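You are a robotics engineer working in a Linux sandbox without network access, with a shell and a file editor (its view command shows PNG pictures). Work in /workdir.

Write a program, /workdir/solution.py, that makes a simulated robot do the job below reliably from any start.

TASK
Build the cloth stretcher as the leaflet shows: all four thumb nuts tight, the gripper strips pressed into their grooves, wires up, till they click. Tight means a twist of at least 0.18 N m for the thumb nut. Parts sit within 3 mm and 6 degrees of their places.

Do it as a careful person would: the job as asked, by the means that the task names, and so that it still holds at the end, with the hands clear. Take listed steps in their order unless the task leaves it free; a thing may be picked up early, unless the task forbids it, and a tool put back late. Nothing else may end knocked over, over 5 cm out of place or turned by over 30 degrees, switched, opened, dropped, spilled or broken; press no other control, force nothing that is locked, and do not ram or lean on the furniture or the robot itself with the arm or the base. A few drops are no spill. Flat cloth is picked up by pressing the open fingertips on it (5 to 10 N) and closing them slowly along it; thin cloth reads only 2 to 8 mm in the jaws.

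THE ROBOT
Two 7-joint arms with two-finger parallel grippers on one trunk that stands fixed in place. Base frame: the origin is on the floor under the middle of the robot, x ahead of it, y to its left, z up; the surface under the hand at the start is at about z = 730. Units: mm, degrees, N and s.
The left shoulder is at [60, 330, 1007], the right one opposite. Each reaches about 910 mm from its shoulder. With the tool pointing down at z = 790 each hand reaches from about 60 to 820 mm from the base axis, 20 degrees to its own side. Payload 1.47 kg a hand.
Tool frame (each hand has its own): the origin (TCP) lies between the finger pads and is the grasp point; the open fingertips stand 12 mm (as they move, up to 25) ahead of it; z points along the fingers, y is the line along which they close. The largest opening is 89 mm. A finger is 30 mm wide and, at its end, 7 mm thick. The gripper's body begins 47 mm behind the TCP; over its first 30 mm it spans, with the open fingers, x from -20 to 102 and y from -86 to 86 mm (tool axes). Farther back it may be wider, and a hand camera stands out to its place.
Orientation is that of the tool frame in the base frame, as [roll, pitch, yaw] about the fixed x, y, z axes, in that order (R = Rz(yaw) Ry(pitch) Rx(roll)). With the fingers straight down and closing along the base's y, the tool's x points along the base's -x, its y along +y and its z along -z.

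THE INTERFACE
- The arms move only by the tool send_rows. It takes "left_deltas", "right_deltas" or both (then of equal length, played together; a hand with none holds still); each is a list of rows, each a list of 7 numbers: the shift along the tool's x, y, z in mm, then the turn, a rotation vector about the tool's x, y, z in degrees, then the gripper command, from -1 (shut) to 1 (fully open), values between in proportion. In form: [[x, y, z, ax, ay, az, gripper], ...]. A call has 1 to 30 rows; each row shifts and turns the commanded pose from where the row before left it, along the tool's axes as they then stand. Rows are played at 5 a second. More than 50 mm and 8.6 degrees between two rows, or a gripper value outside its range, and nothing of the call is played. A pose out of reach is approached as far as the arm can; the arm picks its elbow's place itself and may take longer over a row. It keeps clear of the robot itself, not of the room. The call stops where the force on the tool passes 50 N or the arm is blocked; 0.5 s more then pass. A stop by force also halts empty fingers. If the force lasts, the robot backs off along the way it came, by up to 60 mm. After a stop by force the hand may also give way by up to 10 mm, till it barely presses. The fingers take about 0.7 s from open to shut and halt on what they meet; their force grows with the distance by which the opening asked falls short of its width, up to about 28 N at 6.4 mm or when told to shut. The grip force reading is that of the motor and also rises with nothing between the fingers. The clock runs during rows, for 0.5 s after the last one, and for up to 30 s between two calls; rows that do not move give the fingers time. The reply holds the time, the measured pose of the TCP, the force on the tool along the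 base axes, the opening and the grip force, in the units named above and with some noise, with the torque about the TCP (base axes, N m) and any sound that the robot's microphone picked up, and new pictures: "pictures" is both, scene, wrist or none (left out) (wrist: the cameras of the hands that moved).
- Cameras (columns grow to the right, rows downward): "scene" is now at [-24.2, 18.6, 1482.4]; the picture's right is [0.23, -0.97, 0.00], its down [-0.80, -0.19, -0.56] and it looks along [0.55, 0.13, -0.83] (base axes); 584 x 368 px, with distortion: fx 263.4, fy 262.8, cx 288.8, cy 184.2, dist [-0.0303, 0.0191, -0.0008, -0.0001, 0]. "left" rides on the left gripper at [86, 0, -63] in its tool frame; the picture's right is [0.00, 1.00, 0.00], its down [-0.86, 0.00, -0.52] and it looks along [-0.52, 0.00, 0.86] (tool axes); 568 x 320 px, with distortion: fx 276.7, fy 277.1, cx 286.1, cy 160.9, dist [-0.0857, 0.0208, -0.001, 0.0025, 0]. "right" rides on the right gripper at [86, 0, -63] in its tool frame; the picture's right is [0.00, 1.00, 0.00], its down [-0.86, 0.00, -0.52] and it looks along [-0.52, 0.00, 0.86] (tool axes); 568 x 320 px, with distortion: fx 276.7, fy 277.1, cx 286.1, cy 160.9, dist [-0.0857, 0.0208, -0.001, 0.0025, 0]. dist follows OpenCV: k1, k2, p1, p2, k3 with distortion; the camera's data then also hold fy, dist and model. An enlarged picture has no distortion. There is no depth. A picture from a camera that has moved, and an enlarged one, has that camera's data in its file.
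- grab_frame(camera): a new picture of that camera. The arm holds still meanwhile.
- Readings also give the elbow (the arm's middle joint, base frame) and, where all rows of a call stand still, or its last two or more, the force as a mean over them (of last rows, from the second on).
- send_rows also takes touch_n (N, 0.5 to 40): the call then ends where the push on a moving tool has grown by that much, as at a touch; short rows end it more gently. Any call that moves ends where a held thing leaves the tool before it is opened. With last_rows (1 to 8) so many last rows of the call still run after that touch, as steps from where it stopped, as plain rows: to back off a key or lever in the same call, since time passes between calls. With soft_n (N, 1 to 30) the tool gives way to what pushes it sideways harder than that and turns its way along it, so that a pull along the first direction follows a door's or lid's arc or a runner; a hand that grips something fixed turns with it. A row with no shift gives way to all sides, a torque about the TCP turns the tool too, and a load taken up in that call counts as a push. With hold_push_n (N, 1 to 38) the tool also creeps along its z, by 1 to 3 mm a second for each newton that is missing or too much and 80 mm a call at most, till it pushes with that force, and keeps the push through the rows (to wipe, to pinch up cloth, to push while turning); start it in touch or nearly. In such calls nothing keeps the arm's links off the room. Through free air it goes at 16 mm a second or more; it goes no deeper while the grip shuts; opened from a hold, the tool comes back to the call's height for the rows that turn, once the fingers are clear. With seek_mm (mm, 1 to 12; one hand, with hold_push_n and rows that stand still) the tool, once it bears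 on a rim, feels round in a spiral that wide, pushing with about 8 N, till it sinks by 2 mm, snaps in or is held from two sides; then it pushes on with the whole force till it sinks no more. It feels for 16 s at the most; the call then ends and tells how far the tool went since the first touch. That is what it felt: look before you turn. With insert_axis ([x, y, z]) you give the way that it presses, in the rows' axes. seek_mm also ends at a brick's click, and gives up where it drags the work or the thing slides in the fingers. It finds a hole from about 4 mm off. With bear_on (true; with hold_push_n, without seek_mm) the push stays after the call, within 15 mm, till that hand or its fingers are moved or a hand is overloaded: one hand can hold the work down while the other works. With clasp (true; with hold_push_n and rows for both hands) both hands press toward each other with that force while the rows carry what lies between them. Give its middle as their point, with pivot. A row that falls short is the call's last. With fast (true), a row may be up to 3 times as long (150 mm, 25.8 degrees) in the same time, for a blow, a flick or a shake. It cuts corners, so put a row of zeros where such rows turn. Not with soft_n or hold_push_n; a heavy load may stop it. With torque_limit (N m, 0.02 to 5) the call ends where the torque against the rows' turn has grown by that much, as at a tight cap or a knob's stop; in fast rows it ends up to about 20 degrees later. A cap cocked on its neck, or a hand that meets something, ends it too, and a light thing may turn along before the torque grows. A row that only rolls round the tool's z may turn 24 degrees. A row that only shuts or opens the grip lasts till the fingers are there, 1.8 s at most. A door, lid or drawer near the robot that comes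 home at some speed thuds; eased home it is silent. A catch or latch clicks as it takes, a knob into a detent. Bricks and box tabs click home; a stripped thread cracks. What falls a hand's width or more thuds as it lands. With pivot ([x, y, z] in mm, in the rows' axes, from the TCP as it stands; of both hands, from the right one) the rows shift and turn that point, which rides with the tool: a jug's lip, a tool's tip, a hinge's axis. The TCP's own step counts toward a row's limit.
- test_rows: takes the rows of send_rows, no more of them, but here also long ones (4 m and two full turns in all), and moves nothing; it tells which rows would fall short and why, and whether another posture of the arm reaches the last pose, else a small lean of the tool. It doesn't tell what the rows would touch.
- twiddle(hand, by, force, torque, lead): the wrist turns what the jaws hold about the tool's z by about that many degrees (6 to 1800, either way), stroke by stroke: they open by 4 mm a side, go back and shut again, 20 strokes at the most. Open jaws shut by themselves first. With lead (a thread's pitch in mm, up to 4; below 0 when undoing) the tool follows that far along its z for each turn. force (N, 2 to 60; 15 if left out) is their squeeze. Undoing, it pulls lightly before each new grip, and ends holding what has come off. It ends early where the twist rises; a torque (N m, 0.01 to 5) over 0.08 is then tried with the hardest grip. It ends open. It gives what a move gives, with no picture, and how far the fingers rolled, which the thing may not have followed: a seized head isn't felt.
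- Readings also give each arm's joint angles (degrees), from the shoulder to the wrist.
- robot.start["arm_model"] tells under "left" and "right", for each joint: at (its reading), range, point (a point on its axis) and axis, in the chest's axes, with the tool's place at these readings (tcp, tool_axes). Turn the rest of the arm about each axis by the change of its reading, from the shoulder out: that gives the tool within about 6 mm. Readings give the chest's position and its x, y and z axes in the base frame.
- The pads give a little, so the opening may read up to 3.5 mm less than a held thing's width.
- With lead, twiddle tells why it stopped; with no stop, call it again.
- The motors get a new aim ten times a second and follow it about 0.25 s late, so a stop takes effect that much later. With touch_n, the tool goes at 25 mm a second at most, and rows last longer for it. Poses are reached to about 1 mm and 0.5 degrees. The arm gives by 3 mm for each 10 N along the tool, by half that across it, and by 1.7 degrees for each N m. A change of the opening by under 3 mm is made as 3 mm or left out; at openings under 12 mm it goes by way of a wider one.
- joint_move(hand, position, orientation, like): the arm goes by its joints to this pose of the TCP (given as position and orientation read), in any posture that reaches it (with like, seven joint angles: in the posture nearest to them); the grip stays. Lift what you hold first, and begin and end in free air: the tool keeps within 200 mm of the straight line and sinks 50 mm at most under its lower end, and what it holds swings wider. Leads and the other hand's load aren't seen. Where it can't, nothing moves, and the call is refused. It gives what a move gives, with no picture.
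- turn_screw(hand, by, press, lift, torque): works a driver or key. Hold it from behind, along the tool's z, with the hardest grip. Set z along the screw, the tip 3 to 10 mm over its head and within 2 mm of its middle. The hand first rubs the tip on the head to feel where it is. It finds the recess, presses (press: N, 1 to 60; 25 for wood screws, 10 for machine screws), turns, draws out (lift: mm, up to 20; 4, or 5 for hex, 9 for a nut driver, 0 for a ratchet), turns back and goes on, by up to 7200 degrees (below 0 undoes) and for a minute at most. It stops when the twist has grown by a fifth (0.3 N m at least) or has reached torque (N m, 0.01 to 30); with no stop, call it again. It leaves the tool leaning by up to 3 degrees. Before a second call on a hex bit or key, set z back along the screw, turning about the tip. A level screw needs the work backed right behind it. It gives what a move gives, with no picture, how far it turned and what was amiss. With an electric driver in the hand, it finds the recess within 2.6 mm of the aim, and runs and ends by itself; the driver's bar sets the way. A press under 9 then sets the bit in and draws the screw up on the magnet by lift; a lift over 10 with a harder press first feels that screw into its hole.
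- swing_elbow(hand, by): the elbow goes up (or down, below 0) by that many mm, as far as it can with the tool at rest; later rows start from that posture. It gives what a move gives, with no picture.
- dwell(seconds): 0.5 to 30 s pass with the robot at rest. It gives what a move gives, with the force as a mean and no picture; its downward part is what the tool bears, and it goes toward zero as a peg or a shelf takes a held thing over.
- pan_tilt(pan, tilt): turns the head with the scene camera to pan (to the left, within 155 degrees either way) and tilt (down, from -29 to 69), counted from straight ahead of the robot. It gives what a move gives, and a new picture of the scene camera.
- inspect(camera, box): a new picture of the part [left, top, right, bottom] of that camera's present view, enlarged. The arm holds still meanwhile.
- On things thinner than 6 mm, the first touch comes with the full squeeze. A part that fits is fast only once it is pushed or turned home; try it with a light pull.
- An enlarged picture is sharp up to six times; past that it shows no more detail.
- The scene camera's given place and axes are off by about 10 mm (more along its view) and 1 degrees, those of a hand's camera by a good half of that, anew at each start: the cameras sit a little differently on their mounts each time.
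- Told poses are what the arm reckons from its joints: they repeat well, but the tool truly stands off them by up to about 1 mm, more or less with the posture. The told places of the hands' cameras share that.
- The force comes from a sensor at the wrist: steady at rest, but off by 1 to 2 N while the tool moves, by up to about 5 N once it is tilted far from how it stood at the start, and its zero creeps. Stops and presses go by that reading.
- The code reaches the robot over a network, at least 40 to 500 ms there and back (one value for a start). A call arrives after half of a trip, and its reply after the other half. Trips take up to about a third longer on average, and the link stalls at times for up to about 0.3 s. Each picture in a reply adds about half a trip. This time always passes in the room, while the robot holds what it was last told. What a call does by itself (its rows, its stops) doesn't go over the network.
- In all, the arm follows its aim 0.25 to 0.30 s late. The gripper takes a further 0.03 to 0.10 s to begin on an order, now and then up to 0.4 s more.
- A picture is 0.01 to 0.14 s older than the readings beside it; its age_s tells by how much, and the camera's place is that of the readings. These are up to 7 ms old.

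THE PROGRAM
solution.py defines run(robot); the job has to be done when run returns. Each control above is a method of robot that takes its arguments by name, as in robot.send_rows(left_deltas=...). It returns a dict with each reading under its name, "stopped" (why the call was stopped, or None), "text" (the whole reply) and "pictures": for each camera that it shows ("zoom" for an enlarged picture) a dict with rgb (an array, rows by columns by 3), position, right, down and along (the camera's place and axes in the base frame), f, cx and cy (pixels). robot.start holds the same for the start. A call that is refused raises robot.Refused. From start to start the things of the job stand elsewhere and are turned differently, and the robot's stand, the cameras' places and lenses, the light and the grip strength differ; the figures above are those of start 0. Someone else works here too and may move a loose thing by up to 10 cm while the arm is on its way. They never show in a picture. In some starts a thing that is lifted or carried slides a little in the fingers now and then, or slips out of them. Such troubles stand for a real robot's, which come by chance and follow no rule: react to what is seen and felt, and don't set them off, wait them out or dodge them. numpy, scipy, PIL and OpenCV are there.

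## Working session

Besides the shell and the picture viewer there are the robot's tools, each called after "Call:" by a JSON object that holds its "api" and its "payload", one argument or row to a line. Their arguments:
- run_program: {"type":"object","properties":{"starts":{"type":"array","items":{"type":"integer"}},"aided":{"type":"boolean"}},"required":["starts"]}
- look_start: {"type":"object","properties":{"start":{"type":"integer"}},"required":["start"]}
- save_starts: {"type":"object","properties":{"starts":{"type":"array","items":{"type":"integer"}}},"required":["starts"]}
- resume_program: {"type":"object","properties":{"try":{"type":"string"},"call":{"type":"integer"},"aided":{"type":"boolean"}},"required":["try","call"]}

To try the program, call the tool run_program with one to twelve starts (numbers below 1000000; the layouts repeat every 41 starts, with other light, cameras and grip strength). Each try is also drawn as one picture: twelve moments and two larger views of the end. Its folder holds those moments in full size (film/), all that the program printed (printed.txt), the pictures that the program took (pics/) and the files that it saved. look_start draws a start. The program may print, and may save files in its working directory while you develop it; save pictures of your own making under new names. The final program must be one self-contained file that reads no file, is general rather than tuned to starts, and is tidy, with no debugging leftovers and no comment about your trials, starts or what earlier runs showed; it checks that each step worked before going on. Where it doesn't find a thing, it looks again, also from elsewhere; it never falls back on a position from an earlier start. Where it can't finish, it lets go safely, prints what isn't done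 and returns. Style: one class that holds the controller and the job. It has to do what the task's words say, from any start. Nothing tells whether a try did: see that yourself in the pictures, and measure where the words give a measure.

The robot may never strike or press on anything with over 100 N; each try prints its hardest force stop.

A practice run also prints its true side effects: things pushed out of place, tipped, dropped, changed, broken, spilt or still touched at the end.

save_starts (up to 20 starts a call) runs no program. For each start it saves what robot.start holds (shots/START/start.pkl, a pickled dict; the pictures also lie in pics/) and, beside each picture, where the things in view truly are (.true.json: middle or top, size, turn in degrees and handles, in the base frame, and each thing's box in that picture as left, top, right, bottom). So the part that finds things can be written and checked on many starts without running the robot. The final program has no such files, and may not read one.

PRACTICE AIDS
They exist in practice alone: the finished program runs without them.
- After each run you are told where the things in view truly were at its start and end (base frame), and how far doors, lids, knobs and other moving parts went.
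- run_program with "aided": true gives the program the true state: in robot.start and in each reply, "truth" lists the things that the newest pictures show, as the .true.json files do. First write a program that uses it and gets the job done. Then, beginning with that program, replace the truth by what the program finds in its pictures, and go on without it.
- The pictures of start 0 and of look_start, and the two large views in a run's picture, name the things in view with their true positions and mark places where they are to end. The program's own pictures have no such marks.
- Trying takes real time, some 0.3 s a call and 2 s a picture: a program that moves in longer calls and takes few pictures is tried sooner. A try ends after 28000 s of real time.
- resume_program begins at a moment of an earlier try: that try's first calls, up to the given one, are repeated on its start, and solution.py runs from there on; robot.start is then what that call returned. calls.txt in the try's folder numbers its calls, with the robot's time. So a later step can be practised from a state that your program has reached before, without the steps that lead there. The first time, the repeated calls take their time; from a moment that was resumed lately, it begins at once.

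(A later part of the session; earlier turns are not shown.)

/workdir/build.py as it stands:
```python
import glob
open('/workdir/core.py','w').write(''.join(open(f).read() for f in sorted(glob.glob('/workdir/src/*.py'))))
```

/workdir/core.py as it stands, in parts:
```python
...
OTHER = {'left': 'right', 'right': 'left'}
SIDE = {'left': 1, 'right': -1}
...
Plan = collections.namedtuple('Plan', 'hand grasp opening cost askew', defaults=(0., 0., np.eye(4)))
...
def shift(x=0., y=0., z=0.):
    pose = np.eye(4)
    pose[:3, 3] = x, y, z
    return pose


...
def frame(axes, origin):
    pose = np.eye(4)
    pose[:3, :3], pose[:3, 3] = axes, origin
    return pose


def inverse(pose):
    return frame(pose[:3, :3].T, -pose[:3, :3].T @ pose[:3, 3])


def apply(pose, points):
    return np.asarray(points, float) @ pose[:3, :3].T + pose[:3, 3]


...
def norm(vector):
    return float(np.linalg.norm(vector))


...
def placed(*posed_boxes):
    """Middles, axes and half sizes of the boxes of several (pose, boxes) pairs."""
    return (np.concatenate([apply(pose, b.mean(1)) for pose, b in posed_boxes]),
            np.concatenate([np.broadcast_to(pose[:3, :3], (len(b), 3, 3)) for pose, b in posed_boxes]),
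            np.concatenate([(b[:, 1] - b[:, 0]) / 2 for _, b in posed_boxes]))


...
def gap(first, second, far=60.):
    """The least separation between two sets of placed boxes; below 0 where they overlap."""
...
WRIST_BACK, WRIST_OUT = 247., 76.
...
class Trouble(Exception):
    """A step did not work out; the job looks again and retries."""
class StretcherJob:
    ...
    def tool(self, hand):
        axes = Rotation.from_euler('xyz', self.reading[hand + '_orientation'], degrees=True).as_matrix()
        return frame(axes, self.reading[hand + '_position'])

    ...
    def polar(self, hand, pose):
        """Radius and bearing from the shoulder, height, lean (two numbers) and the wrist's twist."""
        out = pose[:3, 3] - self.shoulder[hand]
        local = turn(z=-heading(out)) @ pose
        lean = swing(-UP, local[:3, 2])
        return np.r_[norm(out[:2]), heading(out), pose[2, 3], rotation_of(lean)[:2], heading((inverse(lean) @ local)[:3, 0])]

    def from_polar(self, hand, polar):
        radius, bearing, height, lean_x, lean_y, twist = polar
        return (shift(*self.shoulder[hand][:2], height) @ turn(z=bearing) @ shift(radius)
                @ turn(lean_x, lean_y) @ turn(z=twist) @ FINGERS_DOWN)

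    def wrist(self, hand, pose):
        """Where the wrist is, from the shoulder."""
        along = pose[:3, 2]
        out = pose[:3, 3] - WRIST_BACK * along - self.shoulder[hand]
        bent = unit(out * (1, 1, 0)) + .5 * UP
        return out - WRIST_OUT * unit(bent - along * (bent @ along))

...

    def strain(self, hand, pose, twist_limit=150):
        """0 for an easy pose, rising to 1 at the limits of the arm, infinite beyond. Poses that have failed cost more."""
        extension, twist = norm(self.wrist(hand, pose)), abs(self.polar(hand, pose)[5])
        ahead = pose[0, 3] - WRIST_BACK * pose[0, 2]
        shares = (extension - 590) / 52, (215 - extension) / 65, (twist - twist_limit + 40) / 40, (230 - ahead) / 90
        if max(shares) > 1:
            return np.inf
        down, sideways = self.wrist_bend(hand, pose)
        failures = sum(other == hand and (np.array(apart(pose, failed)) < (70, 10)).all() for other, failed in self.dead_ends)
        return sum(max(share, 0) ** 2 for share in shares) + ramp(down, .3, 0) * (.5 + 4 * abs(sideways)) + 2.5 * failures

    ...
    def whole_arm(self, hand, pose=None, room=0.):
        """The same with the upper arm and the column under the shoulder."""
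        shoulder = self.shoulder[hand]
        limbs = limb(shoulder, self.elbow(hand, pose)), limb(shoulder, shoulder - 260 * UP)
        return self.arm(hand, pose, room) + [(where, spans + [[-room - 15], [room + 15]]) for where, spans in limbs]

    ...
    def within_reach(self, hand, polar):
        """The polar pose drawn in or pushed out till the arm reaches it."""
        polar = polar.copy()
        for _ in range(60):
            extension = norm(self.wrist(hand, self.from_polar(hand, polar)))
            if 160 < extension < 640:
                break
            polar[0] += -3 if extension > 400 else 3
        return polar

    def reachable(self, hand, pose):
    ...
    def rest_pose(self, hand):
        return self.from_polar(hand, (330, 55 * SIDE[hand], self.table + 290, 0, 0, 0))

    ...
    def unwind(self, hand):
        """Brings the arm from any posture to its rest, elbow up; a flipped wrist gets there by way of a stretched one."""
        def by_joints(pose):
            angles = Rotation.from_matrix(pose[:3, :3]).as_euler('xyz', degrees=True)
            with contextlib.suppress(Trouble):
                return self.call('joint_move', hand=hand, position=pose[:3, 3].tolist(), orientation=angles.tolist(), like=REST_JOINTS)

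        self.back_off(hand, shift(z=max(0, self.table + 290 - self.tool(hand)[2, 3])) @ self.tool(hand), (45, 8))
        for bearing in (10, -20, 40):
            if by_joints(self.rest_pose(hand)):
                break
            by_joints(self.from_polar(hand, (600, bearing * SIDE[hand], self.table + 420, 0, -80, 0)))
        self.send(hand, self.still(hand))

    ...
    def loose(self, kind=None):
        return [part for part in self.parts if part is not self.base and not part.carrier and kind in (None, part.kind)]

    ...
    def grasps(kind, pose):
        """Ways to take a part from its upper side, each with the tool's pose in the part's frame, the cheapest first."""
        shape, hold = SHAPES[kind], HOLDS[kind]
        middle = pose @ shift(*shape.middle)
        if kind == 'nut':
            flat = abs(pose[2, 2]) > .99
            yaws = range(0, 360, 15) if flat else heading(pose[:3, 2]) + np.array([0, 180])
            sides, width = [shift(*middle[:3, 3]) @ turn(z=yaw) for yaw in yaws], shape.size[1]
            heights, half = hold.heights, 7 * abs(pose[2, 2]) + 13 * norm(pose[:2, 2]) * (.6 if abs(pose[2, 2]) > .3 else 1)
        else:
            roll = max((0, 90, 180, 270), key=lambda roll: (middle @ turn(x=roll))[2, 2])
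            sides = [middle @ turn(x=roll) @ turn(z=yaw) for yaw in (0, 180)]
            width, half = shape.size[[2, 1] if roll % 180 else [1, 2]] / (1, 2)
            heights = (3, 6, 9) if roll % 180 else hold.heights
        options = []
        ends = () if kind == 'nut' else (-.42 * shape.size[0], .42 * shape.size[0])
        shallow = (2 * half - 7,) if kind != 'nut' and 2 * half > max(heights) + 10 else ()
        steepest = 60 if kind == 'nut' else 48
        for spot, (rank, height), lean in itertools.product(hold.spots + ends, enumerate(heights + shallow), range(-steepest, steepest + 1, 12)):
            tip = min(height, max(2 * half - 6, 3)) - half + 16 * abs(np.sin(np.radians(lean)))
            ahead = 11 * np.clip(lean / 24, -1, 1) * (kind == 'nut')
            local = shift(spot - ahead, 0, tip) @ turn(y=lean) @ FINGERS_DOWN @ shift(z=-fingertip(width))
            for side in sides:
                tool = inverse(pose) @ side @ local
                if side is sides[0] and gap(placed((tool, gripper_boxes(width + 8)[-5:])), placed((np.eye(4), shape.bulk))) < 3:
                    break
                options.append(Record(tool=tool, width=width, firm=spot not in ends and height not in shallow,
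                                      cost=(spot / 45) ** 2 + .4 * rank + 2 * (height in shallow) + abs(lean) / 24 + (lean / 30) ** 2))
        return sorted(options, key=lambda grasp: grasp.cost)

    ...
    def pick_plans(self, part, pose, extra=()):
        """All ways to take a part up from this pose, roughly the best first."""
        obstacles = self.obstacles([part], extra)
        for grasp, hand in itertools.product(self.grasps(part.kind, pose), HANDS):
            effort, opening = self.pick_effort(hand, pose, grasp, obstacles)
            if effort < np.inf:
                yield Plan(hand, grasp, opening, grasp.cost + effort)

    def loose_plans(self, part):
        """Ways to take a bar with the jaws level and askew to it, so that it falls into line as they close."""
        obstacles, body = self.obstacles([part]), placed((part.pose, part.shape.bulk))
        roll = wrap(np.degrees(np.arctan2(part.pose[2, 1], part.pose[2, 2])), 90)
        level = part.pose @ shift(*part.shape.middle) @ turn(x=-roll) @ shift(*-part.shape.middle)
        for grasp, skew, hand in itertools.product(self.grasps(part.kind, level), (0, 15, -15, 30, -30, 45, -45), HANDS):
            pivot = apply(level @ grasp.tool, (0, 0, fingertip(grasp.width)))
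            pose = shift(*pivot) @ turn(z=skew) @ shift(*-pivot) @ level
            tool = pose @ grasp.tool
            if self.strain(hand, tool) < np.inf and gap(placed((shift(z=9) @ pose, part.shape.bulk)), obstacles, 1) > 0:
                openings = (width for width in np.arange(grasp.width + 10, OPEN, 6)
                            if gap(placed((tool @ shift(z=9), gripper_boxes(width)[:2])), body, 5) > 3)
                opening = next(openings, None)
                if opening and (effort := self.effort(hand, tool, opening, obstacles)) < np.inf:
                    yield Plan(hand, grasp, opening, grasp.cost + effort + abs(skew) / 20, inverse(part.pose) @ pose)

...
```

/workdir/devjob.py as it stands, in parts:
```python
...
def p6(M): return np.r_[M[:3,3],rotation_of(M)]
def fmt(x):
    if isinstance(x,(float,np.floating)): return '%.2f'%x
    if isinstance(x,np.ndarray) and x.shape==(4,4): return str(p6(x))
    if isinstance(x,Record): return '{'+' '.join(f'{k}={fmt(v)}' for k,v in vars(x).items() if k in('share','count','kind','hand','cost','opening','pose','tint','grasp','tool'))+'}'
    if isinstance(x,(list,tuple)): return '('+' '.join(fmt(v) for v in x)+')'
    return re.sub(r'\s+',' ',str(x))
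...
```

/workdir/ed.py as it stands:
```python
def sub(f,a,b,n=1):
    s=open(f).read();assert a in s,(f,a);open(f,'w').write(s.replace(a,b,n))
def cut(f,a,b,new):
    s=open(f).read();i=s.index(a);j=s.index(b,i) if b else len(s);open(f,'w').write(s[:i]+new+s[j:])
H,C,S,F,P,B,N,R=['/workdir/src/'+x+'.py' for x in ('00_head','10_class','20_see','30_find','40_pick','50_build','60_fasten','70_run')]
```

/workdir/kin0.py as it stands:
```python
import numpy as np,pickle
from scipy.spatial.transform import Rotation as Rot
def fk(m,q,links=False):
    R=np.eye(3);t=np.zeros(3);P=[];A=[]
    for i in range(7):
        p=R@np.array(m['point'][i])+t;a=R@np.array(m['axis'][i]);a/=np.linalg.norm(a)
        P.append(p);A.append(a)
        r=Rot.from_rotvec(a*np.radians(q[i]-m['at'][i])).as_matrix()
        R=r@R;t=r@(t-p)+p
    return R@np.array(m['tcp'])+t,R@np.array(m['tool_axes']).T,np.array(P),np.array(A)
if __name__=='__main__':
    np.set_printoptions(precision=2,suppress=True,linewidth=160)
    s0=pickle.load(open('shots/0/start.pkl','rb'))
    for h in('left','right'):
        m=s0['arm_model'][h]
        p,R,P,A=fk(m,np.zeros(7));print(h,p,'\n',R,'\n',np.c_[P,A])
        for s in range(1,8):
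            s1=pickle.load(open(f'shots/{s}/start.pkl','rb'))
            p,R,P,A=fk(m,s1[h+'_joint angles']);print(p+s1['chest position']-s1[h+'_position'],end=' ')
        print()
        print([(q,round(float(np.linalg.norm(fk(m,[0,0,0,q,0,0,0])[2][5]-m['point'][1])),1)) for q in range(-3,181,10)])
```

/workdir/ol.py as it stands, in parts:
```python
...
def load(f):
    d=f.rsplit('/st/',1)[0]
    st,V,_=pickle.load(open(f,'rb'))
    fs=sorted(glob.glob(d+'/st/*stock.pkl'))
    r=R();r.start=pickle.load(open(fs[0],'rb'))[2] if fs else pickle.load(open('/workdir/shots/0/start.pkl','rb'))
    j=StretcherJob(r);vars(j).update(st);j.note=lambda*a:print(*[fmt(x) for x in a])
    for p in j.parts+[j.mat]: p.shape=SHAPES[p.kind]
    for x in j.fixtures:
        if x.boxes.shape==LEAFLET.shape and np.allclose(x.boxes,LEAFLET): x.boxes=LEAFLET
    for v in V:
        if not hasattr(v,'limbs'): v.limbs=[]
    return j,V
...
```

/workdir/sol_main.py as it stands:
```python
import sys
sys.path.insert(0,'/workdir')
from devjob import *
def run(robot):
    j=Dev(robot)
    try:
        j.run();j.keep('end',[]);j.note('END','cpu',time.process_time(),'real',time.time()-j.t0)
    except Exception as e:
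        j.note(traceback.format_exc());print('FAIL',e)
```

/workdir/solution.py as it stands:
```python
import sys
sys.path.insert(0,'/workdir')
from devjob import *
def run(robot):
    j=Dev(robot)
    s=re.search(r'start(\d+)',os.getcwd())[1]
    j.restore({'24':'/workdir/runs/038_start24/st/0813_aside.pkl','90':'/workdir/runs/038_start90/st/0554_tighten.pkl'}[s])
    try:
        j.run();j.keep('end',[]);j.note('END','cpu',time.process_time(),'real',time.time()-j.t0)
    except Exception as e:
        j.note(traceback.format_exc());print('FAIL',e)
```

```bash
cd /workdir && cat > t49.py <<'E'
from ol import *
from kin0 import fk
s0=pickle.load(open('shots/0/start.pkl','rb'));M=s0['arm_model'];ch=np.array(s0['chest position'])
j=StretcherJob(Record(start=s0,Refused=Exception))
def chain(h,q):
    p,R,P,A=fk(M[h],q);P=P+ch;p=p+ch
    return dict(col=(P[0],P[0]-300*UP),up=(P[1],P[3]),fore=(P[3],P[5]),wr=(P[5],P[6]),hand=(P[6],p-60*R[:,2]),cam=(p+R@(86,0,-63),p+R@(86,0,-120))),frame(R,p)
def seg(a,b):
    t=np.linspace(0,1,30)[:,None];A=a[0]+t*(a[1]-a[0]);B=b[0]+t*(b[1]-b[0]);return np.linalg.norm(A[:,None]-B,axis=2).min()
rest={'left':[-55,-29,0,135.2,0,74,0],'right':[-55,-29,0,135.2,0,74,0]}
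def rep(h,q):
    a,T=chain(h,q);b,_=chain(OTHER[h],rest[OTHER[h]])
    D=sorted((seg(x,y),k+'-'+l) for k,x in a.items() for l,y in b.items())
    return T,D
if __name__=='__main__':
  for h,q in [('right',(20.2,58.2,76.3,83.4,-54.8,70.3,-43)),('right',(34.1,39,43.1,87.3,-14.9,55.2,-101.6)),('left',(56.6,37.6,21.6,90.9,-14.5,53.9,2.2)),('left',(29.7,23.4,48.8,99,-29.3,50.5,19.1)),
    ('left',(39.7,30.5,44.2,91.3,-4.3,40,-33.3)),('left',(50.5,51.6,35.8,79.9,-13.1,30.7,-32.1)),('left',(24.4,53,71.5,83.7,-61.4,76.8,-57.2)),
    ('left',(55.4,21.2,18.3,117.3,-9.9,42.8,18.2)),('left',(56.6,36,8.7,77.8,4.1,72.6,62.5)),('left',(28.5,45.3,48.7,77.9,-2.9,79.9,-108.4)),('right',(28,37.4,49,91.3,-14.7,53.6,-117.8))]:
    T,D=rep(h,q);print(h,T[:3,3].round(),j.polar(h,T).round(),[(int(d),k) for d,k in D[:4]], 'model gap %.0f'%gap(placed(*j.arm(h,T)),placed(*j.whole_arm(OTHER[h],j.rest_pose(OTHER[h]),0)),200))
E
python t49.py
```

```text
right [281. 279. 919.] [648.  70. 919.   7. -10.  70.] [(159, 'cam-col'), (159, 'cam-up'), (232, 'hand-col'), (234, 'hand-up')] model gap 61
right [273. 274. 901.] [641.  71. 901.  13.  -8. 107.] [(154, 'cam-col'), (157, 'cam-up'), (233, 'hand-col'), (238, 'hand-up')] model gap 49
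left [ 226. -259.  826.] [612. -74. 826.  -1.  -0.  -6.] [(182, 'hand-col'), (182, 'cam-col'), (184, 'wr-col'), (187, 'hand-up')] model gap 21
left [ 270. -254.  977.] [621. -70. 977.   4. -18.  -0.] [(221, 'hand-up'), (222, 'hand-col'), (223, 'wr-up'), (233, 'cam-up')] model gap 56
left [ 186. -341.  996.] [683. -79. 996. -17. -26. -31.] [(142, 'cam-up'), (143, 'hand-up'), (144, 'hand-col'), (150, 'cam-col')] model gap -5
left [ 196. -400.  856.] [742. -79. 856. -17. -26. -31.] [(153, 'hand-col'), (156, 'cam-col'), (156, 'cam-up'), (164, 'wr-col')] model gap -0
left [ 303. -259.  916.] [637. -68. 916.   8.  -8. -90.] [(150, 'cam-col'), (150, 'cam-up'), (235, 'hand-up'), (235, 'wr-up')] model gap 48
left [ 212. -162.  816.] [515. -73. 816.   0.  -0.  11.] [(213, 'cam-col'), (225, 'cam-up'), (226, 'hand-col'), (226, 'wr-col')] model gap 63
left [ 307. -226.  898.] [609. -66. 898.  -9.   6.  66.] [(278, 'hand-col'), (282, 'hand-up'), (295, 'wr-up'), (295, 'wr-col')] model gap 141
left [ 246. -219.  919.] [ 580.  -71.  919.  -30.   10. -108.] [(182, 'cam-up'), (182, 'cam-col'), (243, 'hand-col'), (246, 'hand-up')] model gap 59
right [269. 265. 916.] [631.  71. 916.  15.  -9. 123.] [(171, 'cam-col'), (172, 'cam-up'), (233, 'hand-col'), (236, 'hand-up')] model gap 43
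```

```bash
cd /workdir && cat > e27.py <<'E'
from ed import *
sub(C,'''    def strain(self, hand, pose, twist_limit=150):''','''    def crowded(self, hand, pose):
        """Whether the hand or its camera comes nearer to the other shoulder than the robot lets it."""
        points = apply(pose, [(0, 0, -60), (0, 0, -WRIST_BACK), (86, 0, -90)]) - self.shoulder[OTHER[hand]]
        return (np.hypot(points[:, 0], points[:, 1]) < (194, 194, 172)).any()

    def strain(self, hand, pose, twist_limit=150):''')
sub(C,"        if max(shares) > 1:\n","        if max(shares) > 1 or self.crowded(hand, pose):\n")
cut(C,'''        """The polar pose drawn in or pushed out till the arm reaches it."""''',"        return polar\n",'''        """The polar pose drawn in, pushed out or swung aside till the arm reaches it."""
        polar = polar.copy()
        for _ in range(60):
            pose = self.from_polar(hand, polar)
            extension = norm(self.wrist(hand, pose))
            if not 160 < extension < 640:
                polar[0] += -3 if extension > 400 else 3
            elif self.crowded(hand, pose):
                polar[1] += .3 * SIDE[hand]
            else:
                break
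''')
sub(C,'''        for bearing in (10, -20, 40):
''','''        if self.tool(hand)[2, 3] < self.table + 260:
            raise Trouble(f'the {hand} hand does not rise clear of the work')
        for bearing in (10, -20, 40):
''')
sub(P,'''        shallow = (2 * half - 7,) if kind != 'nut' and 2 * half > max(heights) + 10 else ()
''','''        shallow = () if kind == 'nut' else (max(2 * half - 7, 9.4),)
''')
sub(P,"tip = min(height, max(2 * half - 6, 3)) - half","tip = (height if height in shallow else min(height, max(2 * half - 6, 3))) - half")
E
python e27.py && python build.py && cat > t50.py <<'E'
from ol import *
j,V=load(sys.argv[1]);j.note=lambda*a:0
p=[p for p in j.loose(sys.argv[2]) if p.sure][-1];print(fmt(p.pose),'mat',fmt(j.mat.pose),apply(inverse(j.mat.pose),p.pose[:3,3]))
t=time.process_time();P=sorted(j.pick_plans(p,p.pose),key=lambda q:q.cost);print(len(P),time.process_time()-t)
for q in P[:8]: print(q.hand,fmt(q.grasp.tool),q.grasp.firm,q.opening,'%.2f'%q.cost,j.polar(q.hand,p.pose@q.grasp.tool))
print('loose');
for q in sorted(itertools.islice(j.loose_plans(p),40),key=lambda q:q.cost)[:4]: print(q.hand,fmt(q.grasp.tool),q.opening,'%.2f'%q.cost,p6(q.askew)[3:].round())
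E
python t50.py runs/040_start90/st/0716_aside.pkl strip
```

```text
[ 210.5  -220.6   729.79    0.     -0.     88.17] mat [402.59  -8.82 729.4    0.     0.    -0.03] [-191.98 -211.88    0.38]
63 0.5318767910000001
right [ 25.18   0.    37.07 179.01   0.   -18.82] False 30.0 4.63 [202.48  41.69 766.86  -8.7    8.26  46.48]
right [  5.18   0.    37.07 179.01   0.   -18.82] False 30.0 4.85 [189.26  37.29 766.86  -9.31   7.57  50.88]
right [ 10.12   0.    38.65 176.07   0.   -37.42] False 30.0 4.85 [192.42  38.44 768.44 -18.31  15.51  49.74]
right [ 45.18   0.    37.07 179.01   0.   -18.82] False 30.0 4.91 [216.73  45.53 766.86  -8.13   8.83  42.65]
right [  25.18    0.     37.07   -0.   -168.     -0.  ] False 30.0 4.98 [ 202.48   41.69  766.86   -8.7     8.26 -133.52]
right [ 30.12   0.    38.65 176.07   0.   -37.42] False 30.0 4.98 [205.91  42.69 768.44 -17.11  16.82  45.49]
right [   5.18    0.     37.07   -0.   -168.     -0.  ] False 30.0 5.08 [ 189.26   37.29  766.86   -9.31    7.57 -129.12]
right [  10.12    0.     38.65   -0.   -156.     -0.  ] False 30.0 5.11 [ 192.42   38.44  768.44  -18.31   15.51 -130.26]
loose
left [ 20.    -0.    31.89   0.   180.     0.  ] 44.0 3.73 [ 0.  0. 30.]
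left [ 40.    -0.    31.89   0.   180.     0.  ] 44.0 3.80 [ 0.  0. 30.]
left [ 20.    -0.    31.89   0.   180.     0.  ] 68.0 4.23 [ 0.  0. 45.]
left [ 14.82  -0.    34.67   0.   168.     0.  ] 50.0 4.24 [ 0.  0. 30.]
```

```bash
cd /workdir && cat > e28.py <<'E'
from ed import *
sub(P,'''                    yield Plan(hand, grasp, opening, grasp.cost + effort + abs(skew) / 20, inverse(part.pose) @ pose)''',
'''                    climbs = gap(placed((shift(z=2) @ pose, part.shape.bulk)), obstacles, 1) < 0
                    yield Plan(hand, grasp, opening, grasp.cost + effort + abs(skew) / 20 + 2 * climbs, inverse(part.pose) @ pose)''')
E
python e28.py && python build.py && python t50.py runs/040_start90/st/0716_aside.pkl strip | tail -5; cp sol_main.py solution.py
```

```text
loose
left [ 58.8   -0.    31.89 180.     0.     0.  ] 44.0 5.03 [ -0.  -0. -30.]
right [ 58.8   -0.    31.89 180.     0.     0.  ] 44.0 5.15 [ -0.  -0. -30.]
left [ 20.    -0.    31.89   0.   180.     0.  ] 44.0 5.73 [ 0.  0. 30.]
left [ 40.    -0.    31.89   0.   180.     0.  ] 44.0 5.80 [ 0.  0. 30.]
```

Call:
{"api": "run_program", "payload": {
  "starts": [131,172,106,124,125,126,127,128,129,130,132,133]
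}}

```text
start 131: the program ran to its end; ended at 1872 s after 852 calls; force stops 0; side effects: none; picture: runs/041_start131/film.png
truly, at the start (base frame, mm): side cheek middle [402.0, -188.0, 788.0], turned 0.0 degrees; side cheek middle [402.0, -242.0, 788.0], turned 0.0 degrees; brace middle [402.0, 161.0, 756.0], turned 0.0 degrees; cross rail middle [598.0, 287.0, 746.0], turned 6.0 degrees; cross rail middle [447.0, 318.0, 747.0], turned -90.0 degrees; side rail middle [372.0, 318.0, 747.0], turned -90.0 degrees; side rail middle [297.0, 318.0, 747.0], turned -90.0 degrees; thumb nut middle [503.0, -467.0, 741.0], turned -167.0 degrees; thumb nut middle [335.0, -376.0, 745.0], turned -118.0 degrees; thumb nut middle [706.0, -322.0, 737.0], turned 2.0 degrees; thumb nut middle [616.0, -306.0, 737.0], turned -135.0 degrees; gripper strip middle [490.0, -298.0, 746.0], turned 0.0 degrees; gripper strip middle [455.0, -345.0, 746.0], turned 168.0 degrees; gripper strip middle [210.0, -221.0, 738.0], turned 88.0 degrees; gripper strip middle [390.0, -482.0, 743.0], turned 157.0 degrees; stretcher base middle [412.0, -10.0, 747.0], turned -90.0 degrees
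truly, at the end (base frame, mm): side cheek middle [408.0, 84.0, 796.0], turned 2.0 degrees; side cheek middle [415.0, -115.0, 796.0], turned 2.0 degrees; brace middle [412.0, -15.0, 775.0], turned -88.0 degrees; cross rail middle [312.0, -19.0, 825.0], turned -88.0 degrees; cross rail middle [512.0, -12.0, 825.0], turned 92.0 degrees; side rail middle [408.0, 85.0, 825.0], turned -178.0 degrees; side rail middle [415.0, -115.0, 825.0], turned -178.0 degrees; thumb nut middle [515.0, -111.0, 841.0], turned 117.0 degrees; thumb nut middle [508.0, 88.0, 841.0], turned -71.0 degrees; thumb nut middle [315.0, -119.0, 841.0], turned -84.0 degrees; thumb nut middle [308.0, 81.0, 841.0], turned -139.0 degrees; gripper strip middle [408.0, 85.0, 837.0], turned 2.0 degrees; gripper strip middle [312.0, -19.0, 837.0], turned -88.0 degrees; gripper strip middle [512.0, -12.0, 837.0], turned 92.0 degrees; gripper strip middle [415.0, -115.0, 837.0], turned -178.0 degrees; thread reel middle [527.0, -590.0, 751.0], turned -90.0 degrees
The stretcher is built.

start 172: the program ran to its end; ended at 1984 s after 790 calls; force stops 0; side effects: none; picture: runs/041_start172/film.png
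truly, at the start (base frame, mm): side cheek middle [402.0, -188.0, 788.0], turned 0.0 degrees; side cheek middle [402.0, -242.0, 788.0], turned 0.0 degrees; brace middle [402.0, 161.0, 756.0], turned 0.0 degrees; cross rail middle [598.0, 287.0, 746.0], turned 6.0 degrees; cross rail middle [447.0, 318.0, 747.0], turned -90.0 degrees; side rail middle [372.0, 318.0, 747.0], turned -90.0 degrees; side rail middle [297.0, 318.0, 747.0], turned -90.0 degrees; thumb nut middle [503.0, -467.0, 741.0], turned -167.0 degrees; thumb nut middle [335.0, -376.0, 745.0], turned -118.0 degrees; thumb nut middle [706.0, -322.0, 737.0], turned 2.0 degrees; thumb nut middle [616.0, -306.0, 737.0], turned -135.0 degrees; gripper strip middle [490.0, -298.0, 746.0], turned 0.0 degrees; gripper strip middle [455.0, -345.0, 746.0], turned 168.0 degrees; gripper strip middle [210.0, -221.0, 738.0], turned 88.0 degrees; gripper strip middle [390.0, -482.0, 743.0], turned 157.0 degrees; stretcher base middle [412.0, -10.0, 747.0], turned -90.0 degrees
truly, at the end (base frame, mm): side cheek middle [412.0, 108.0, 796.0], turned -1.0 degrees; side cheek middle [408.0, -91.0, 796.0], turned -1.0 degrees; brace middle [410.0, 9.0, 775.0], turned -91.0 degrees; cross rail middle [310.0, 11.0, 825.0], turned -91.0 degrees; cross rail middle [510.0, 7.0, 825.0], turned 89.0 degrees; side rail middle [408.0, -91.0, 825.0], turned 179.0 degrees; side rail middle [412.0, 109.0, 825.0], turned 179.0 degrees; thumb nut middle [308.0, -89.0, 841.0], turned 88.0 degrees; thumb nut middle [508.0, -93.0, 841.0], turned -69.0 degrees; thumb nut middle [312.0, 111.0, 841.0], turned -65.0 degrees; thumb nut middle [512.0, 106.0, 841.0], turned -94.0 degrees; gripper strip middle [408.0, -91.0, 837.0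], turned -1.0 degrees; gripper strip middle [310.0, 11.0, 837.0], turned -91.0 degrees; gripper strip middle [510.0, 7.0, 837.0], turned 89.0 degrees; gripper strip middle [412.0, 109.0, 837.0], turned 179.0 degrees; thread reel middle [527.0, -590.0, 751.0], turned -90.0 degrees
The stretcher is built.

start 106: the program ran to its end; ended at 2171 s after 991 calls; force stops 0; side effects: none; picture: runs/041_start106/film.png
truly, at the start (base frame, mm): side cheek middle [502.0, -88.0, 788.0], turned 0.0 degrees; side cheek middle [502.0, -142.0, 788.0], turned 0.0 degrees; brace middle [502.0, 261.0, 756.0], turned 0.0 degrees; cross rail middle [705.0, 446.0, 745.0], turned -56.0 degrees; cross rail middle [547.0, 418.0, 747.0], turned -90.0 degrees; side rail middle [472.0, 418.0, 747.0], turned -90.0 degrees; side rail middle [397.0, 418.0, 747.0], turned -90.0 degrees; thumb nut middle [354.0, -75.0, 745.0], turned 31.0 degrees; thumb nut middle [647.0, -153.0, 745.0], turned -75.0 degrees; thumb nut middle [457.0, -438.0, 737.0], turned 78.0 degrees; thumb nut middle [658.0, -76.0, 745.0], turned -4.0 degrees; gripper strip middle [590.0, -198.0, 746.0], turned 0.0 degrees; gripper strip middle [590.0, -248.0, 746.0], turned 0.0 degrees; gripper strip middle [526.0, -335.0, 746.0], turned -63.0 degrees; gripper strip middle [309.0, -295.0, 738.0], turned 92.0 degrees; stretcher base middle [512.0, 90.0, 747.0], turned -90.0 degrees
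truly, at the end (base frame, mm): side cheek middle [514.0, 189.0, 796.0], turned 0.0 degrees; side cheek middle [515.0, -12.0, 796.0], turned 0.0 degrees; brace middle [514.0, 89.0, 775.0], turned -90.0 degrees; cross rail middle [414.0, 89.0, 825.0], turned -90.0 degrees; cross rail middle [614.0, 89.0, 825.0], turned 90.0 degrees; side rail middle [515.0, -11.0, 825.0], turned -180.0 degrees; side rail middle [514.0, 189.0, 825.0], turned 0.0 degrees; thumb nut middle [414.0, 188.0, 841.0], turned 77.0 degrees; thumb nut middle [415.0, -12.0, 841.0], turned -138.0 degrees; thumb nut middle [614.0, 189.0, 841.0], turned 54.0 degrees; thumb nut middle [615.0, -11.0, 841.0], turned -79.0 degrees; gripper strip middle [414.0, 89.0, 837.0], turned 90.0 degrees; gripper strip middle [514.0, 189.0, 837.0], turned 0.0 degrees; gripper strip middle [614.0, 89.0, 837.0], turned 90.0 degrees; gripper strip middle [515.0, -11.0, 837.0], turned -180.0 degrees; yellow t-shirt middle [515.0, -760.0, 732.0], its own corners (two of the hem, then the upper outer ends) [[333.0, -895.0, 732.0], [333.0, -626.0, 735.0], [603.0, -551.0, 733.0], [603.0, -969.0, 733.0]], the middle of its top edge [676.0, -760.0, 732.0], 100% lying open
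The stretcher is built.

start 124: the program ran to its end; ended at 1807 s after 720 calls; force stops 0; side effects: none; picture: runs/041_start124/film.png
truly, at the start (base frame, mm): side cheek middle [452.0, -238.0, 788.0], turned 0.0 degrees; side cheek middle [452.0, -292.0, 788.0], turned 0.0 degrees; brace middle [431.0, 111.0, 756.0], turned -4.0 degrees; cross rail middle [620.0, 286.0, 747.0], turned -117.0 degrees; cross rail middle [497.0, 268.0, 747.0], turned -90.0 degrees; side rail middle [422.0, 268.0, 747.0], turned -90.0 degrees; side rail middle [347.0, 268.0, 747.0], turned -90.0 degrees; thumb nut middle [279.0, -164.0, 745.0], turned 41.0 degrees; thumb nut middle [285.0, -413.0, 745.0], turned -169.0 degrees; thumb nut middle [285.0, -272.0, 745.0], turned 180.0 degrees; thumb nut middle [260.0, -331.0, 737.0], turned 75.0 degrees; gripper strip middle [457.0, -353.0, 746.0], turned -2.0 degrees; gripper strip middle [521.0, -391.0, 746.0], turned 2.0 degrees; gripper strip middle [641.0, -540.0, 738.0], turned -139.0 degrees; gripper strip middle [353.0, -551.0, 743.0], turned -75.0 degrees; stretcher base middle [462.0, -60.0, 747.0], turned -90.0 degrees
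truly, at the end (base frame, mm): side cheek middle [464.0, 41.0, 796.0], turned 0.0 degrees; side cheek middle [463.0, -159.0, 796.0], turned 0.0 degrees; brace middle [464.0, -59.0, 775.0], turned -90.0 degrees; cross rail middle [363.0, -59.0, 825.0], turned 90.0 degrees; cross rail middle [564.0, -59.0, 825.0], turned 90.0 degrees; side rail middle [463.0, -159.0, 825.0], turned 180.0 degrees; side rail middle [463.0, 42.0, 825.0], turned 0.0 degrees; thumb nut middle [363.0, -158.0, 841.0], turned 131.0 degrees; thumb nut middle [563.0, -159.0, 841.0], turned -84.0 degrees; thumb nut middle [564.0, 41.0, 841.0], turned -154.0 degrees; thumb nut middle [364.0, 42.0, 841.0], turned 0.0 degrees; gripper strip middle [463.0, 42.0, 837.0], turned 0.0 degrees; gripper strip middle [363.0, -59.0, 837.0], turned 90.0 degrees; gripper strip middle [463.0, -159.0, 837.0], turned 180.0 degrees; gripper strip middle [564.0, -59.0, 837.0], turned 90.0 degrees; thread reel middle [577.0, -640.0, 751.0], turned -90.0 degrees
The stretcher is built.

start 125: the program ran to its end; ended at 1894 s after 888 calls; force stops 0; side effects: none; picture: runs/041_start125/film.png
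truly, at the start (base frame, mm): side cheek middle [552.0, -38.0, 788.0], turned 0.0 degrees; side cheek middle [552.0, -92.0, 788.0], turned 0.0 degrees; brace middle [552.0, 311.0, 756.0], turned 0.0 degrees; cross rail middle [758.0, 492.0, 745.0], turned 130.0 degrees; cross rail middle [619.0, 464.0, 747.0], turned 90.0 degrees; side rail middle [522.0, 468.0, 747.0], turned -90.0 degrees; side rail middle [430.0, 486.0, 747.0], turned 77.0 degrees; thumb nut middle [367.0, -253.0, 739.0], turned 23.0 degrees; thumb nut middle [483.0, -215.0, 745.0], turned 178.0 degrees; thumb nut middle [695.0, -360.0, 737.0], turned 12.0 degrees; thumb nut middle [787.0, -163.0, 737.0], turned 9.0 degrees; gripper strip middle [610.0, -152.0, 746.0], turned 10.0 degrees; gripper strip middle [640.0, -198.0, 746.0], turned 0.0 degrees; gripper strip middle [394.0, -106.0, 746.0], turned 81.0 degrees; gripper strip middle [507.0, -315.0, 744.0], turned 170.0 degrees; stretcher base middle [562.0, 140.0, 747.0], turned -90.0 degrees
truly, at the end (base frame, mm): side cheek middle [561.0, 240.0, 796.0], turned 0.0 degrees; side cheek middle [562.0, 41.0, 796.0], turned 0.0 degrees; brace middle [562.0, 141.0, 775.0], turned -90.0 degrees; cross rail middle [461.0, 140.0, 825.0], turned 90.0 degrees; cross rail middle [662.0, 141.0, 825.0], turned 91.0 degrees; side rail middle [562.0, 41.0, 825.0], turned -180.0 degrees; side rail middle [561.0, 241.0, 825.0], turned 1.0 degrees; thumb nut middle [461.0, 240.0, 841.0], turned 46.0 degrees; thumb nut middle [462.0, 40.0, 841.0], turned 172.0 degrees; thumb nut middle [662.0, 42.0, 841.0], turned -27.0 degrees; thumb nut middle [661.0, 241.0, 841.0], turned 104.0 degrees; gripper strip middle [562.0, 41.0, 837.0], turned 0.0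 degrees; gripper strip middle [461.0, 140.0, 837.0], turned 90.0 degrees; gripper strip middle [561.0, 241.0, 837.0], turned -179.0 degrees; gripper strip middle [662.0, 141.0, 837.0], turned -89.0 degrees; yellow t-shirt middle [566.0, -710.0, 732.0], its own corners (two of the hem, then the upper outer ends) [[383.0, -845.0, 732.0], [384.0, -576.0, 735.0], [653.0, -501.0, 733.0], [653.0, -919.0, 733.0]], the middle of its top edge [726.0, -710.0, 732.0], 100% lying open
The stretcher is built.

start 126: the program ran to its end; ended at 3038 s after 1306 calls; force stops 0; side effects: none; picture: runs/041_start126/film.png
truly, at the start (base frame, mm): side cheek middle [652.0, -138.0, 788.0], turned 0.0 degrees; side cheek middle [652.0, -192.0, 788.0], turned 0.0 degrees; brace middle [652.0, 211.0, 756.0], turned 0.0 degrees; cross rail middle [798.0, 417.0, 747.0], turned 64.0 degrees; cross rail middle [697.0, 368.0, 747.0], turned -90.0 degrees; side rail middle [622.0, 368.0, 747.0], turned -90.0 degrees; side rail middle [529.0, 390.0, 747.0], turned 88.0 degrees; thumb nut middle [460.0, -28.0, 737.0], turned 36.0 degrees; thumb nut middle [574.0, -332.0, 745.0], turned -10.0 degrees; thumb nut middle [557.0, -421.0, 742.0], turned 5.0 degrees; thumb nut middle [824.0, -116.0, 745.0], turned 97.0 degrees; gripper strip middle [740.0, -248.0, 746.0], turned 0.0 degrees; gripper strip middle [740.0, -298.0, 746.0], turned 0.0 degrees; gripper strip middle [484.0, -131.0, 746.0], turned 98.0 degrees; gripper strip middle [739.0, -406.0, 746.0], turned -138.0 degrees; stretcher base middle [662.0, 40.0, 747.0], turned -90.0 degrees
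truly, at the end (base frame, mm): side cheek middle [655.0, -66.0, 796.0], turned -1.0 degrees; side cheek middle [658.0, 133.0, 796.0], turned -1.0 degrees; brace middle [656.0, 34.0, 775.0], turned 89.0 degrees; cross rail middle [756.0, 32.0, 825.0], turned -91.0 degrees; cross rail middle [556.0, 36.0, 825.0], turned -91.0 degrees; side rail middle [655.0, -66.0, 825.0], turned 179.0 degrees; side rail middle [658.0, 134.0, 825.0], turned -1.0 degrees; thumb nut middle [555.0, -65.0, 841.0], turned 102.0 degrees; thumb nut middle [755.0, -67.0, 841.0], turned 91.0 degrees; thumb nut middle [758.0, 132.0, 841.0], turned -27.0 degrees; thumb nut middle [558.0, 135.0, 841.0], turned -109.0 degrees; gripper strip middle [556.0, 36.0, 837.0], turned 89.0 degrees; gripper strip middle [658.0, 134.0, 837.0], turned -1.0 degrees; gripper strip middle [655.0, -66.0, 837.0], turned -1.0 degrees; gripper strip middle [756.0, 32.0, 837.0], turned -91.0 degrees
The stretcher is built.

start 127: the program ran to its end; ended at 1808 s after 894 calls; force stops 0; side effects: none; picture: runs/041_start127/film.png
truly, at the start (base frame, mm): side cheek middle [552.0, -138.0, 788.0], turned 0.0 degrees; side cheek middle [552.0, -192.0, 788.0], turned 0.0 degrees; brace middle [552.0, 211.0, 756.0], turned 0.0 degrees; cross rail middle [672.0, 368.0, 747.0], turned -90.0 degrees; cross rail middle [597.0, 368.0, 747.0], turned -90.0 degrees; side rail middle [511.0, 377.0, 747.0], turned 86.0 degrees; side rail middle [447.0, 368.0, 747.0], turned -90.0 degrees; thumb nut middle [408.0, -171.0, 745.0], turned 106.0 degrees; thumb nut middle [586.0, -338.0, 745.0], turned -66.0 degrees; thumb nut middle [764.0, -250.0, 737.0], turned 111.0 degrees; thumb nut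 middle [403.0, -364.0, 745.0], turned 1.0 degrees; gripper strip middle [640.0, -248.0, 746.0], turned 0.0 degrees; gripper strip middle [640.0, -298.0, 746.0], turned 0.0 degrees; gripper strip middle [464.0, -248.0, 746.0], turned 0.0 degrees; gripper strip middle [809.0, -387.0, 738.0], turned 136.0 degrees; stretcher base middle [562.0, 40.0, 747.0], turned -90.0 degrees
truly, at the end (base frame, mm): side cheek middle [563.0, -61.0, 796.0], turned 0.0 degrees; side cheek middle [563.0, 139.0, 796.0], turned 0.0 degrees; brace middle [563.0, 39.0, 775.0], turned -90.0 degrees; cross rail middle [662.0, 39.0, 825.0], turned 90.0 degrees; cross rail middle [462.0, 39.0, 825.0], turned 90.0 degrees; side rail middle [562.0, -61.0, 825.0], turned 0.0 degrees; side rail middle [562.0, 139.0, 825.0], turned 0.0 degrees; thumb nut middle [463.0, 139.0, 841.0], turned 68.0 degrees; thumb nut middle [663.0, -61.0, 841.0], turned 39.0 degrees; thumb nut middle [663.0, 139.0, 841.0], turned 84.0 degrees; thumb nut middle [463.0, -61.0, 841.0], turned 28.0 degrees; gripper strip middle [462.0, 39.0, 837.0], turned 90.0 degrees; gripper strip middle [562.0, 139.0, 837.0], turned 0.0 degrees; gripper strip middle [562.0, -61.0, 837.0], turned 0.0 degrees; gripper strip middle [662.0, 39.0, 837.0], turned -90.0 degrees
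The stretcher is built.

start 128: the program ran to its end; ended at 1814 s after 818 calls; force stops 0; side effects: none; picture: runs/041_start128/film.png
truly, at the start (base frame, mm): side cheek middle [652.0, -188.0, 788.0], turned 0.0 degrees; side cheek middle [652.0, -242.0, 788.0], turned 0.0 degrees; brace middle [652.0, 161.0, 756.0], turned 0.0 degrees; cross rail middle [870.0, 380.0, 744.0], turned 119.0 degrees; cross rail middle [697.0, 318.0, 747.0], turned -90.0 degrees; side rail middle [622.0, 318.0, 747.0], turned -90.0 degrees; side rail middle [547.0, 318.0, 747.0], turned -90.0 degrees; thumb nut middle [464.0, -234.0, 737.0], turned -110.0 degrees; thumb nut middle [909.0, -274.0, 737.0], turned -38.0 degrees; thumb nut middle [505.0, -456.0, 745.0], turned -122.0 degrees; thumb nut middle [691.0, -513.0, 737.0], turned 112.0 degrees; gripper strip middle [740.0, -298.0, 746.0], turned 0.0 degrees; gripper strip middle [740.0, -348.0, 746.0], turned 0.0 degrees; gripper strip middle [487.0, -338.0, 746.0], turned -96.0 degrees; gripper strip middle [831.0, -489.0, 738.0], turned -178.0 degrees; stretcher base middle [662.0, -10.0, 747.0], turned -90.0 degrees
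truly, at the end (base frame, mm): side cheek middle [657.0, -109.0, 796.0], turned -1.0 degrees; side cheek middle [660.0, 91.0, 796.0], turned -1.0 degrees; brace middle [659.0, -9.0, 775.0], turned 89.0 degrees; cross rail middle [759.0, -10.0, 825.0], turned -91.0 degrees; cross rail middle [559.0, -7.0, 825.0], turned -91.0 degrees; side rail middle [658.0, -108.0, 825.0], turned 179.0 degrees; side rail middle [661.0, 92.0, 825.0], turned 179.0 degrees; thumb nut middle [760.0, 90.0, 841.0], turned -152.0 degrees; thumb nut middle [757.0, -110.0, 841.0], turned -179.0 degrees; thumb nut middle [557.0, -107.0, 841.0], turned -93.0 degrees; thumb nut middle [560.0, 93.0, 841.0], turned 113.0 degrees; gripper strip middle [559.0, -7.0, 837.0], turned 89.0 degrees; gripper strip middle [661.0, 92.0, 837.0], turned 179.0 degrees; gripper strip middle [658.0, -108.0, 837.0], turned 179.0 degrees; gripper strip middle [759.0, -10.0, 837.0], turned -91.0 degrees
The stretcher is built.

start 129: the program ran to its end; ended at 1535 s after 721 calls; force stops 0; side effects: none; picture: runs/041_start129/film.png
truly, at the start (base frame, mm): side cheek middle [602.0, -138.0, 788.0], turned 0.0 degrees; side cheek middle [602.0, -192.0, 788.0], turned 0.0 degrees; brace middle [602.0, 211.0, 756.0], turned 0.0 degrees; cross rail middle [811.0, 416.0, 745.0], turned 31.0 degrees; cross rail middle [647.0, 368.0, 747.0], turned -90.0 degrees; side rail middle [572.0, 368.0, 747.0], turned -90.0 degrees; side rail middle [500.0, 382.0, 747.0], turned 85.0 degrees; thumb nut middle [699.0, -487.0, 737.0], turned 87.0 degrees; thumb nut middle [681.0, -400.0, 745.0], turned 107.0 degrees; thumb nut middle [479.0, -309.0, 745.0], turned 79.0 degrees; thumb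 nut middle [788.0, -395.0, 740.0], turned -14.0 degrees; gripper strip middle [690.0, -248.0, 746.0], turned 0.0 degrees; gripper strip middle [690.0, -298.0, 746.0], turned 0.0 degrees; gripper strip middle [586.0, -331.0, 746.0], turned 0.0 degrees; gripper strip middle [572.0, -483.0, 738.0], turned 160.0 degrees; stretcher base middle [612.0, 40.0, 747.0], turned -90.0 degrees
truly, at the end (base frame, mm): side cheek middle [602.0, -59.0, 796.0], turned -1.0 degrees; side cheek middle [606.0, 142.0, 796.0], turned -1.0 degrees; brace middle [604.0, 42.0, 775.0], turned -91.0 degrees; cross rail middle [704.0, 40.0, 825.0], turned -91.0 degrees; cross rail middle [503.0, 44.0, 825.0], turned 89.0 degrees; side rail middle [602.0, -58.0, 825.0], turned 179.0 degrees; side rail middle [606.0, 142.0, 825.0], turned -1.0 degrees; thumb nut middle [702.0, -61.0, 841.0], turned -3.0 degrees; thumb nut middle [502.0, -56.0, 841.0], turned 122.0 degrees; thumb nut middle [506.0, 144.0, 841.0], turned 113.0 degrees; thumb nut middle [706.0, 140.0, 841.0], turned -171.0 degrees; gripper strip middle [503.0, 44.0, 837.0], turned 89.0 degrees; gripper strip middle [606.0, 142.0, 837.0], turned -1.0 degrees; gripper strip middle [602.0, -58.0, 837.0], turned -1.0 degrees; gripper strip middle [704.0, 40.0, 837.0], turned 89.0 degrees
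The stretcher is built.

start 130: the program ran to its end; ended at 1862 s after 889 calls; force stops 0; side effects: none; picture: runs/041_start130/film.png
truly, at the start (base frame, mm): side cheek middle [502.0, -88.0, 788.0], turned 0.0 degrees; side cheek middle [502.0, -142.0, 788.0], turned 0.0 degrees; brace middle [502.0, 261.0, 756.0], turned 0.0 degrees; cross rail middle [706.0, 474.0, 745.0], turned 159.0 degrees; cross rail middle [547.0, 418.0, 747.0], turned -90.0 degrees; side rail middle [472.0, 418.0, 747.0], turned -90.0 degrees; side rail middle [322.0, 362.0, 745.0], turned 90.0 degrees; thumb nut middle [319.0, -331.0, 741.0], turned 118.0 degrees; thumb nut middle [332.0, -30.0, 745.0], turned -131.0 degrees; thumb nut middle [318.0, -203.0, 740.0], turned 157.0 degrees; thumb nut middle [611.0, -367.0, 741.0], turned 165.0 degrees; gripper strip middle [590.0, -198.0, 746.0], turned 0.0 degrees; gripper strip middle [590.0, -248.0, 746.0], turned 0.0 degrees; gripper strip middle [383.0, -272.0, 746.0], turned -98.0 degrees; gripper strip middle [576.0, -421.0, 738.0], turned 8.0 degrees; stretcher base middle [512.0, 90.0, 747.0], turned -90.0 degrees
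truly, at the end (base frame, mm): side cheek middle [513.0, 190.0, 796.0], turned -1.0 degrees; side cheek middle [508.0, -10.0, 796.0], turned -2.0 degrees; brace middle [511.0, 90.0, 775.0], turned -91.0 degrees; cross rail middle [411.0, 93.0, 825.0], turned 89.0 degrees; cross rail middle [611.0, 88.0, 825.0], turned -91.0 degrees; side rail middle [509.0, -10.0, 825.0], turned 179.0 degrees; side rail middle [514.0, 190.0, 825.0], turned 179.0 degrees; thumb nut middle [408.0, -7.0, 841.0], turned -15.0 degrees; thumb nut middle [413.0, 192.0, 841.0], turned 106.0 degrees; thumb nut middle [613.0, 187.0, 841.0], turned 133.0 degrees; thumb nut middle [608.0, -13.0, 841.0], turned 64.0 degrees; gripper strip middle [411.0, 93.0, 837.0], turned 89.0 degrees; gripper strip middle [514.0, 190.0, 837.0], turned -1.0 degrees; gripper strip middle [509.0, -10.0, 837.0], turned 179.0 degrees; gripper strip middle [611.0, 88.0, 837.0], turned 89.0 degrees; yellow t-shirt middle [515.0, -760.0, 732.0], its own corners (two of the hem, then the upper outer ends) [[333.0, -895.0, 732.0], [333.0, -626.0, 735.0], [603.0, -551.0, 733.0], [603.0, -969.0, 733.0]], the middle of its top edge [676.0, -760.0, 732.0], 100% lying open
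The stretcher is built.

start 132: the program ran to its end; ended at 2911 s after 1044 calls; force stops 0; side effects: none; picture: runs/041_start132/film.png
truly, at the start (base frame, mm): side cheek middle [602.0, -88.0, 788.0], turned 0.0 degrees; side cheek middle [602.0, -142.0, 788.0], turned 0.0 degrees; brace middle [602.0, 261.0, 756.0], turned 0.0 degrees; cross rail middle [816.0, 424.0, 745.0], turned -24.0 degrees; cross rail middle [646.0, 438.0, 747.0], turned 82.0 degrees; side rail middle [572.0, 418.0, 747.0], turned -90.0 degrees; side rail middle [450.0, 416.0, 747.0], turned -96.0 degrees; thumb nut middle [504.0, -343.0, 745.0], turned -177.0 degrees; thumb nut middle [562.0, -412.0, 737.0], turned -119.0 degrees; thumb nut middle [452.0, -53.0, 745.0], turned 86.0 degrees; thumb nut middle [763.0, -123.0, 745.0], turned -75.0 degrees; gripper strip middle [690.0, -198.0, 746.0], turned 0.0 degrees; gripper strip middle [641.0, -253.0, 746.0], turned 169.0 degrees; gripper strip middle [437.0, 107.0, 746.0], turned -96.0 degrees; gripper strip middle [408.0, -191.0, 738.0], turned -87.0 degrees; stretcher base middle [612.0, 90.0, 747.0], turned -90.0 degrees
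truly, at the end (base frame, mm): side cheek middle [587.0, -27.0, 796.0], turned 0.0 degrees; side cheek middle [588.0, 172.0, 796.0], turned 0.0 degrees; brace middle [588.0, 72.0, 775.0], turned -90.0 degrees; cross rail middle [688.0, 72.0, 825.0], turned -90.0 degrees; cross rail middle [487.0, 72.0, 825.0], turned -90.0 degrees; side rail middle [588.0, -28.0, 825.0], turned -180.0 degrees; side rail middle [588.0, 173.0, 825.0], turned 180.0 degrees; thumb nut middle [488.0, 172.0, 841.0], turned -152.0 degrees; thumb nut middle [687.0, -27.0, 841.0], turned -148.0 degrees; thumb nut middle [487.0, -27.0, 841.0], turned 6.0 degrees; thumb nut middle [688.0, 172.0, 841.0], turned -11.0 degrees; gripper strip middle [588.0, 173.0, 837.0], turned 0.0 degrees; gripper strip middle [487.0, 72.0, 837.0], turned -90.0 degrees; gripper strip middle [588.0, -28.0, 837.0], turned 0.0 degrees; gripper strip middle [688.0, 72.0, 837.0], turned 90.0 degrees
The stretcher is built.

start 133: the program ran to its end; ended at 1989 s after 1034 calls; force stops 0; side effects: none; picture: runs/041_start133/film.png
truly, at the start (base frame, mm): side cheek middle [602.0, -138.0, 788.0], turned 0.0 degrees; side cheek middle [602.0, -192.0, 788.0], turned 0.0 degrees; brace middle [602.0, 211.0, 756.0], turned 0.0 degrees; cross rail middle [799.0, 429.0, 745.0], turned -68.0 degrees; cross rail middle [647.0, 368.0, 747.0], turned -90.0 degrees; side rail middle [589.0, 432.0, 747.0], turned 91.0 degrees; side rail middle [460.0, 447.0, 747.0], turned 101.0 degrees; thumb nut middle [542.0, -482.0, 737.0], turned -117.0 degrees; thumb nut middle [804.0, -310.0, 737.0], turned -71.0 degrees; thumb nut middle [633.0, -463.0, 737.0], turned 66.0 degrees; thumb nut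 middle [755.0, -162.0, 745.0], turned 141.0 degrees; gripper strip middle [716.0, -247.0, 746.0], turned 179.0 degrees; gripper strip middle [690.0, -298.0, 746.0], turned 0.0 degrees; gripper strip middle [514.0, -248.0, 746.0], turned 0.0 degrees; gripper strip middle [514.0, -298.0, 746.0], turned 0.0 degrees; stretcher base middle [612.0, 40.0, 747.0], turned -90.0 degrees
truly, at the end (base frame, mm): side cheek middle [605.0, -65.0, 796.0], turned 0.0 degrees; side cheek middle [603.0, 135.0, 796.0], turned 1.0 degrees; brace middle [603.0, 35.0, 775.0], turned -90.0 degrees; cross rail middle [703.0, 36.0, 825.0], turned 91.0 degrees; cross rail middle [503.0, 34.0, 825.0], turned 91.0 degrees; side rail middle [605.0, -65.0, 825.0], turned -179.0 degrees; side rail middle [602.0, 135.0, 825.0], turned 1.0 degrees; thumb nut middle [705.0, -64.0, 841.0], turned -180.0 degrees; thumb nut middle [703.0, 136.0, 841.0], turned 72.0 degrees; thumb nut middle [503.0, 134.0, 841.0], turned 9.0 degrees; thumb nut middle [505.0, -65.0, 841.0], turned -157.0 degrees; gripper strip middle [703.0, 36.0, 837.0], turned -89.0 degrees; gripper strip middle [602.0, 135.0, 837.0], turned 1.0 degrees; gripper strip middle [605.0, -65.0, 837.0], turned 1.0 degrees; gripper strip middle [503.0, 34.0, 837.0], turned 91.0 degrees
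The stretcher is built.
```

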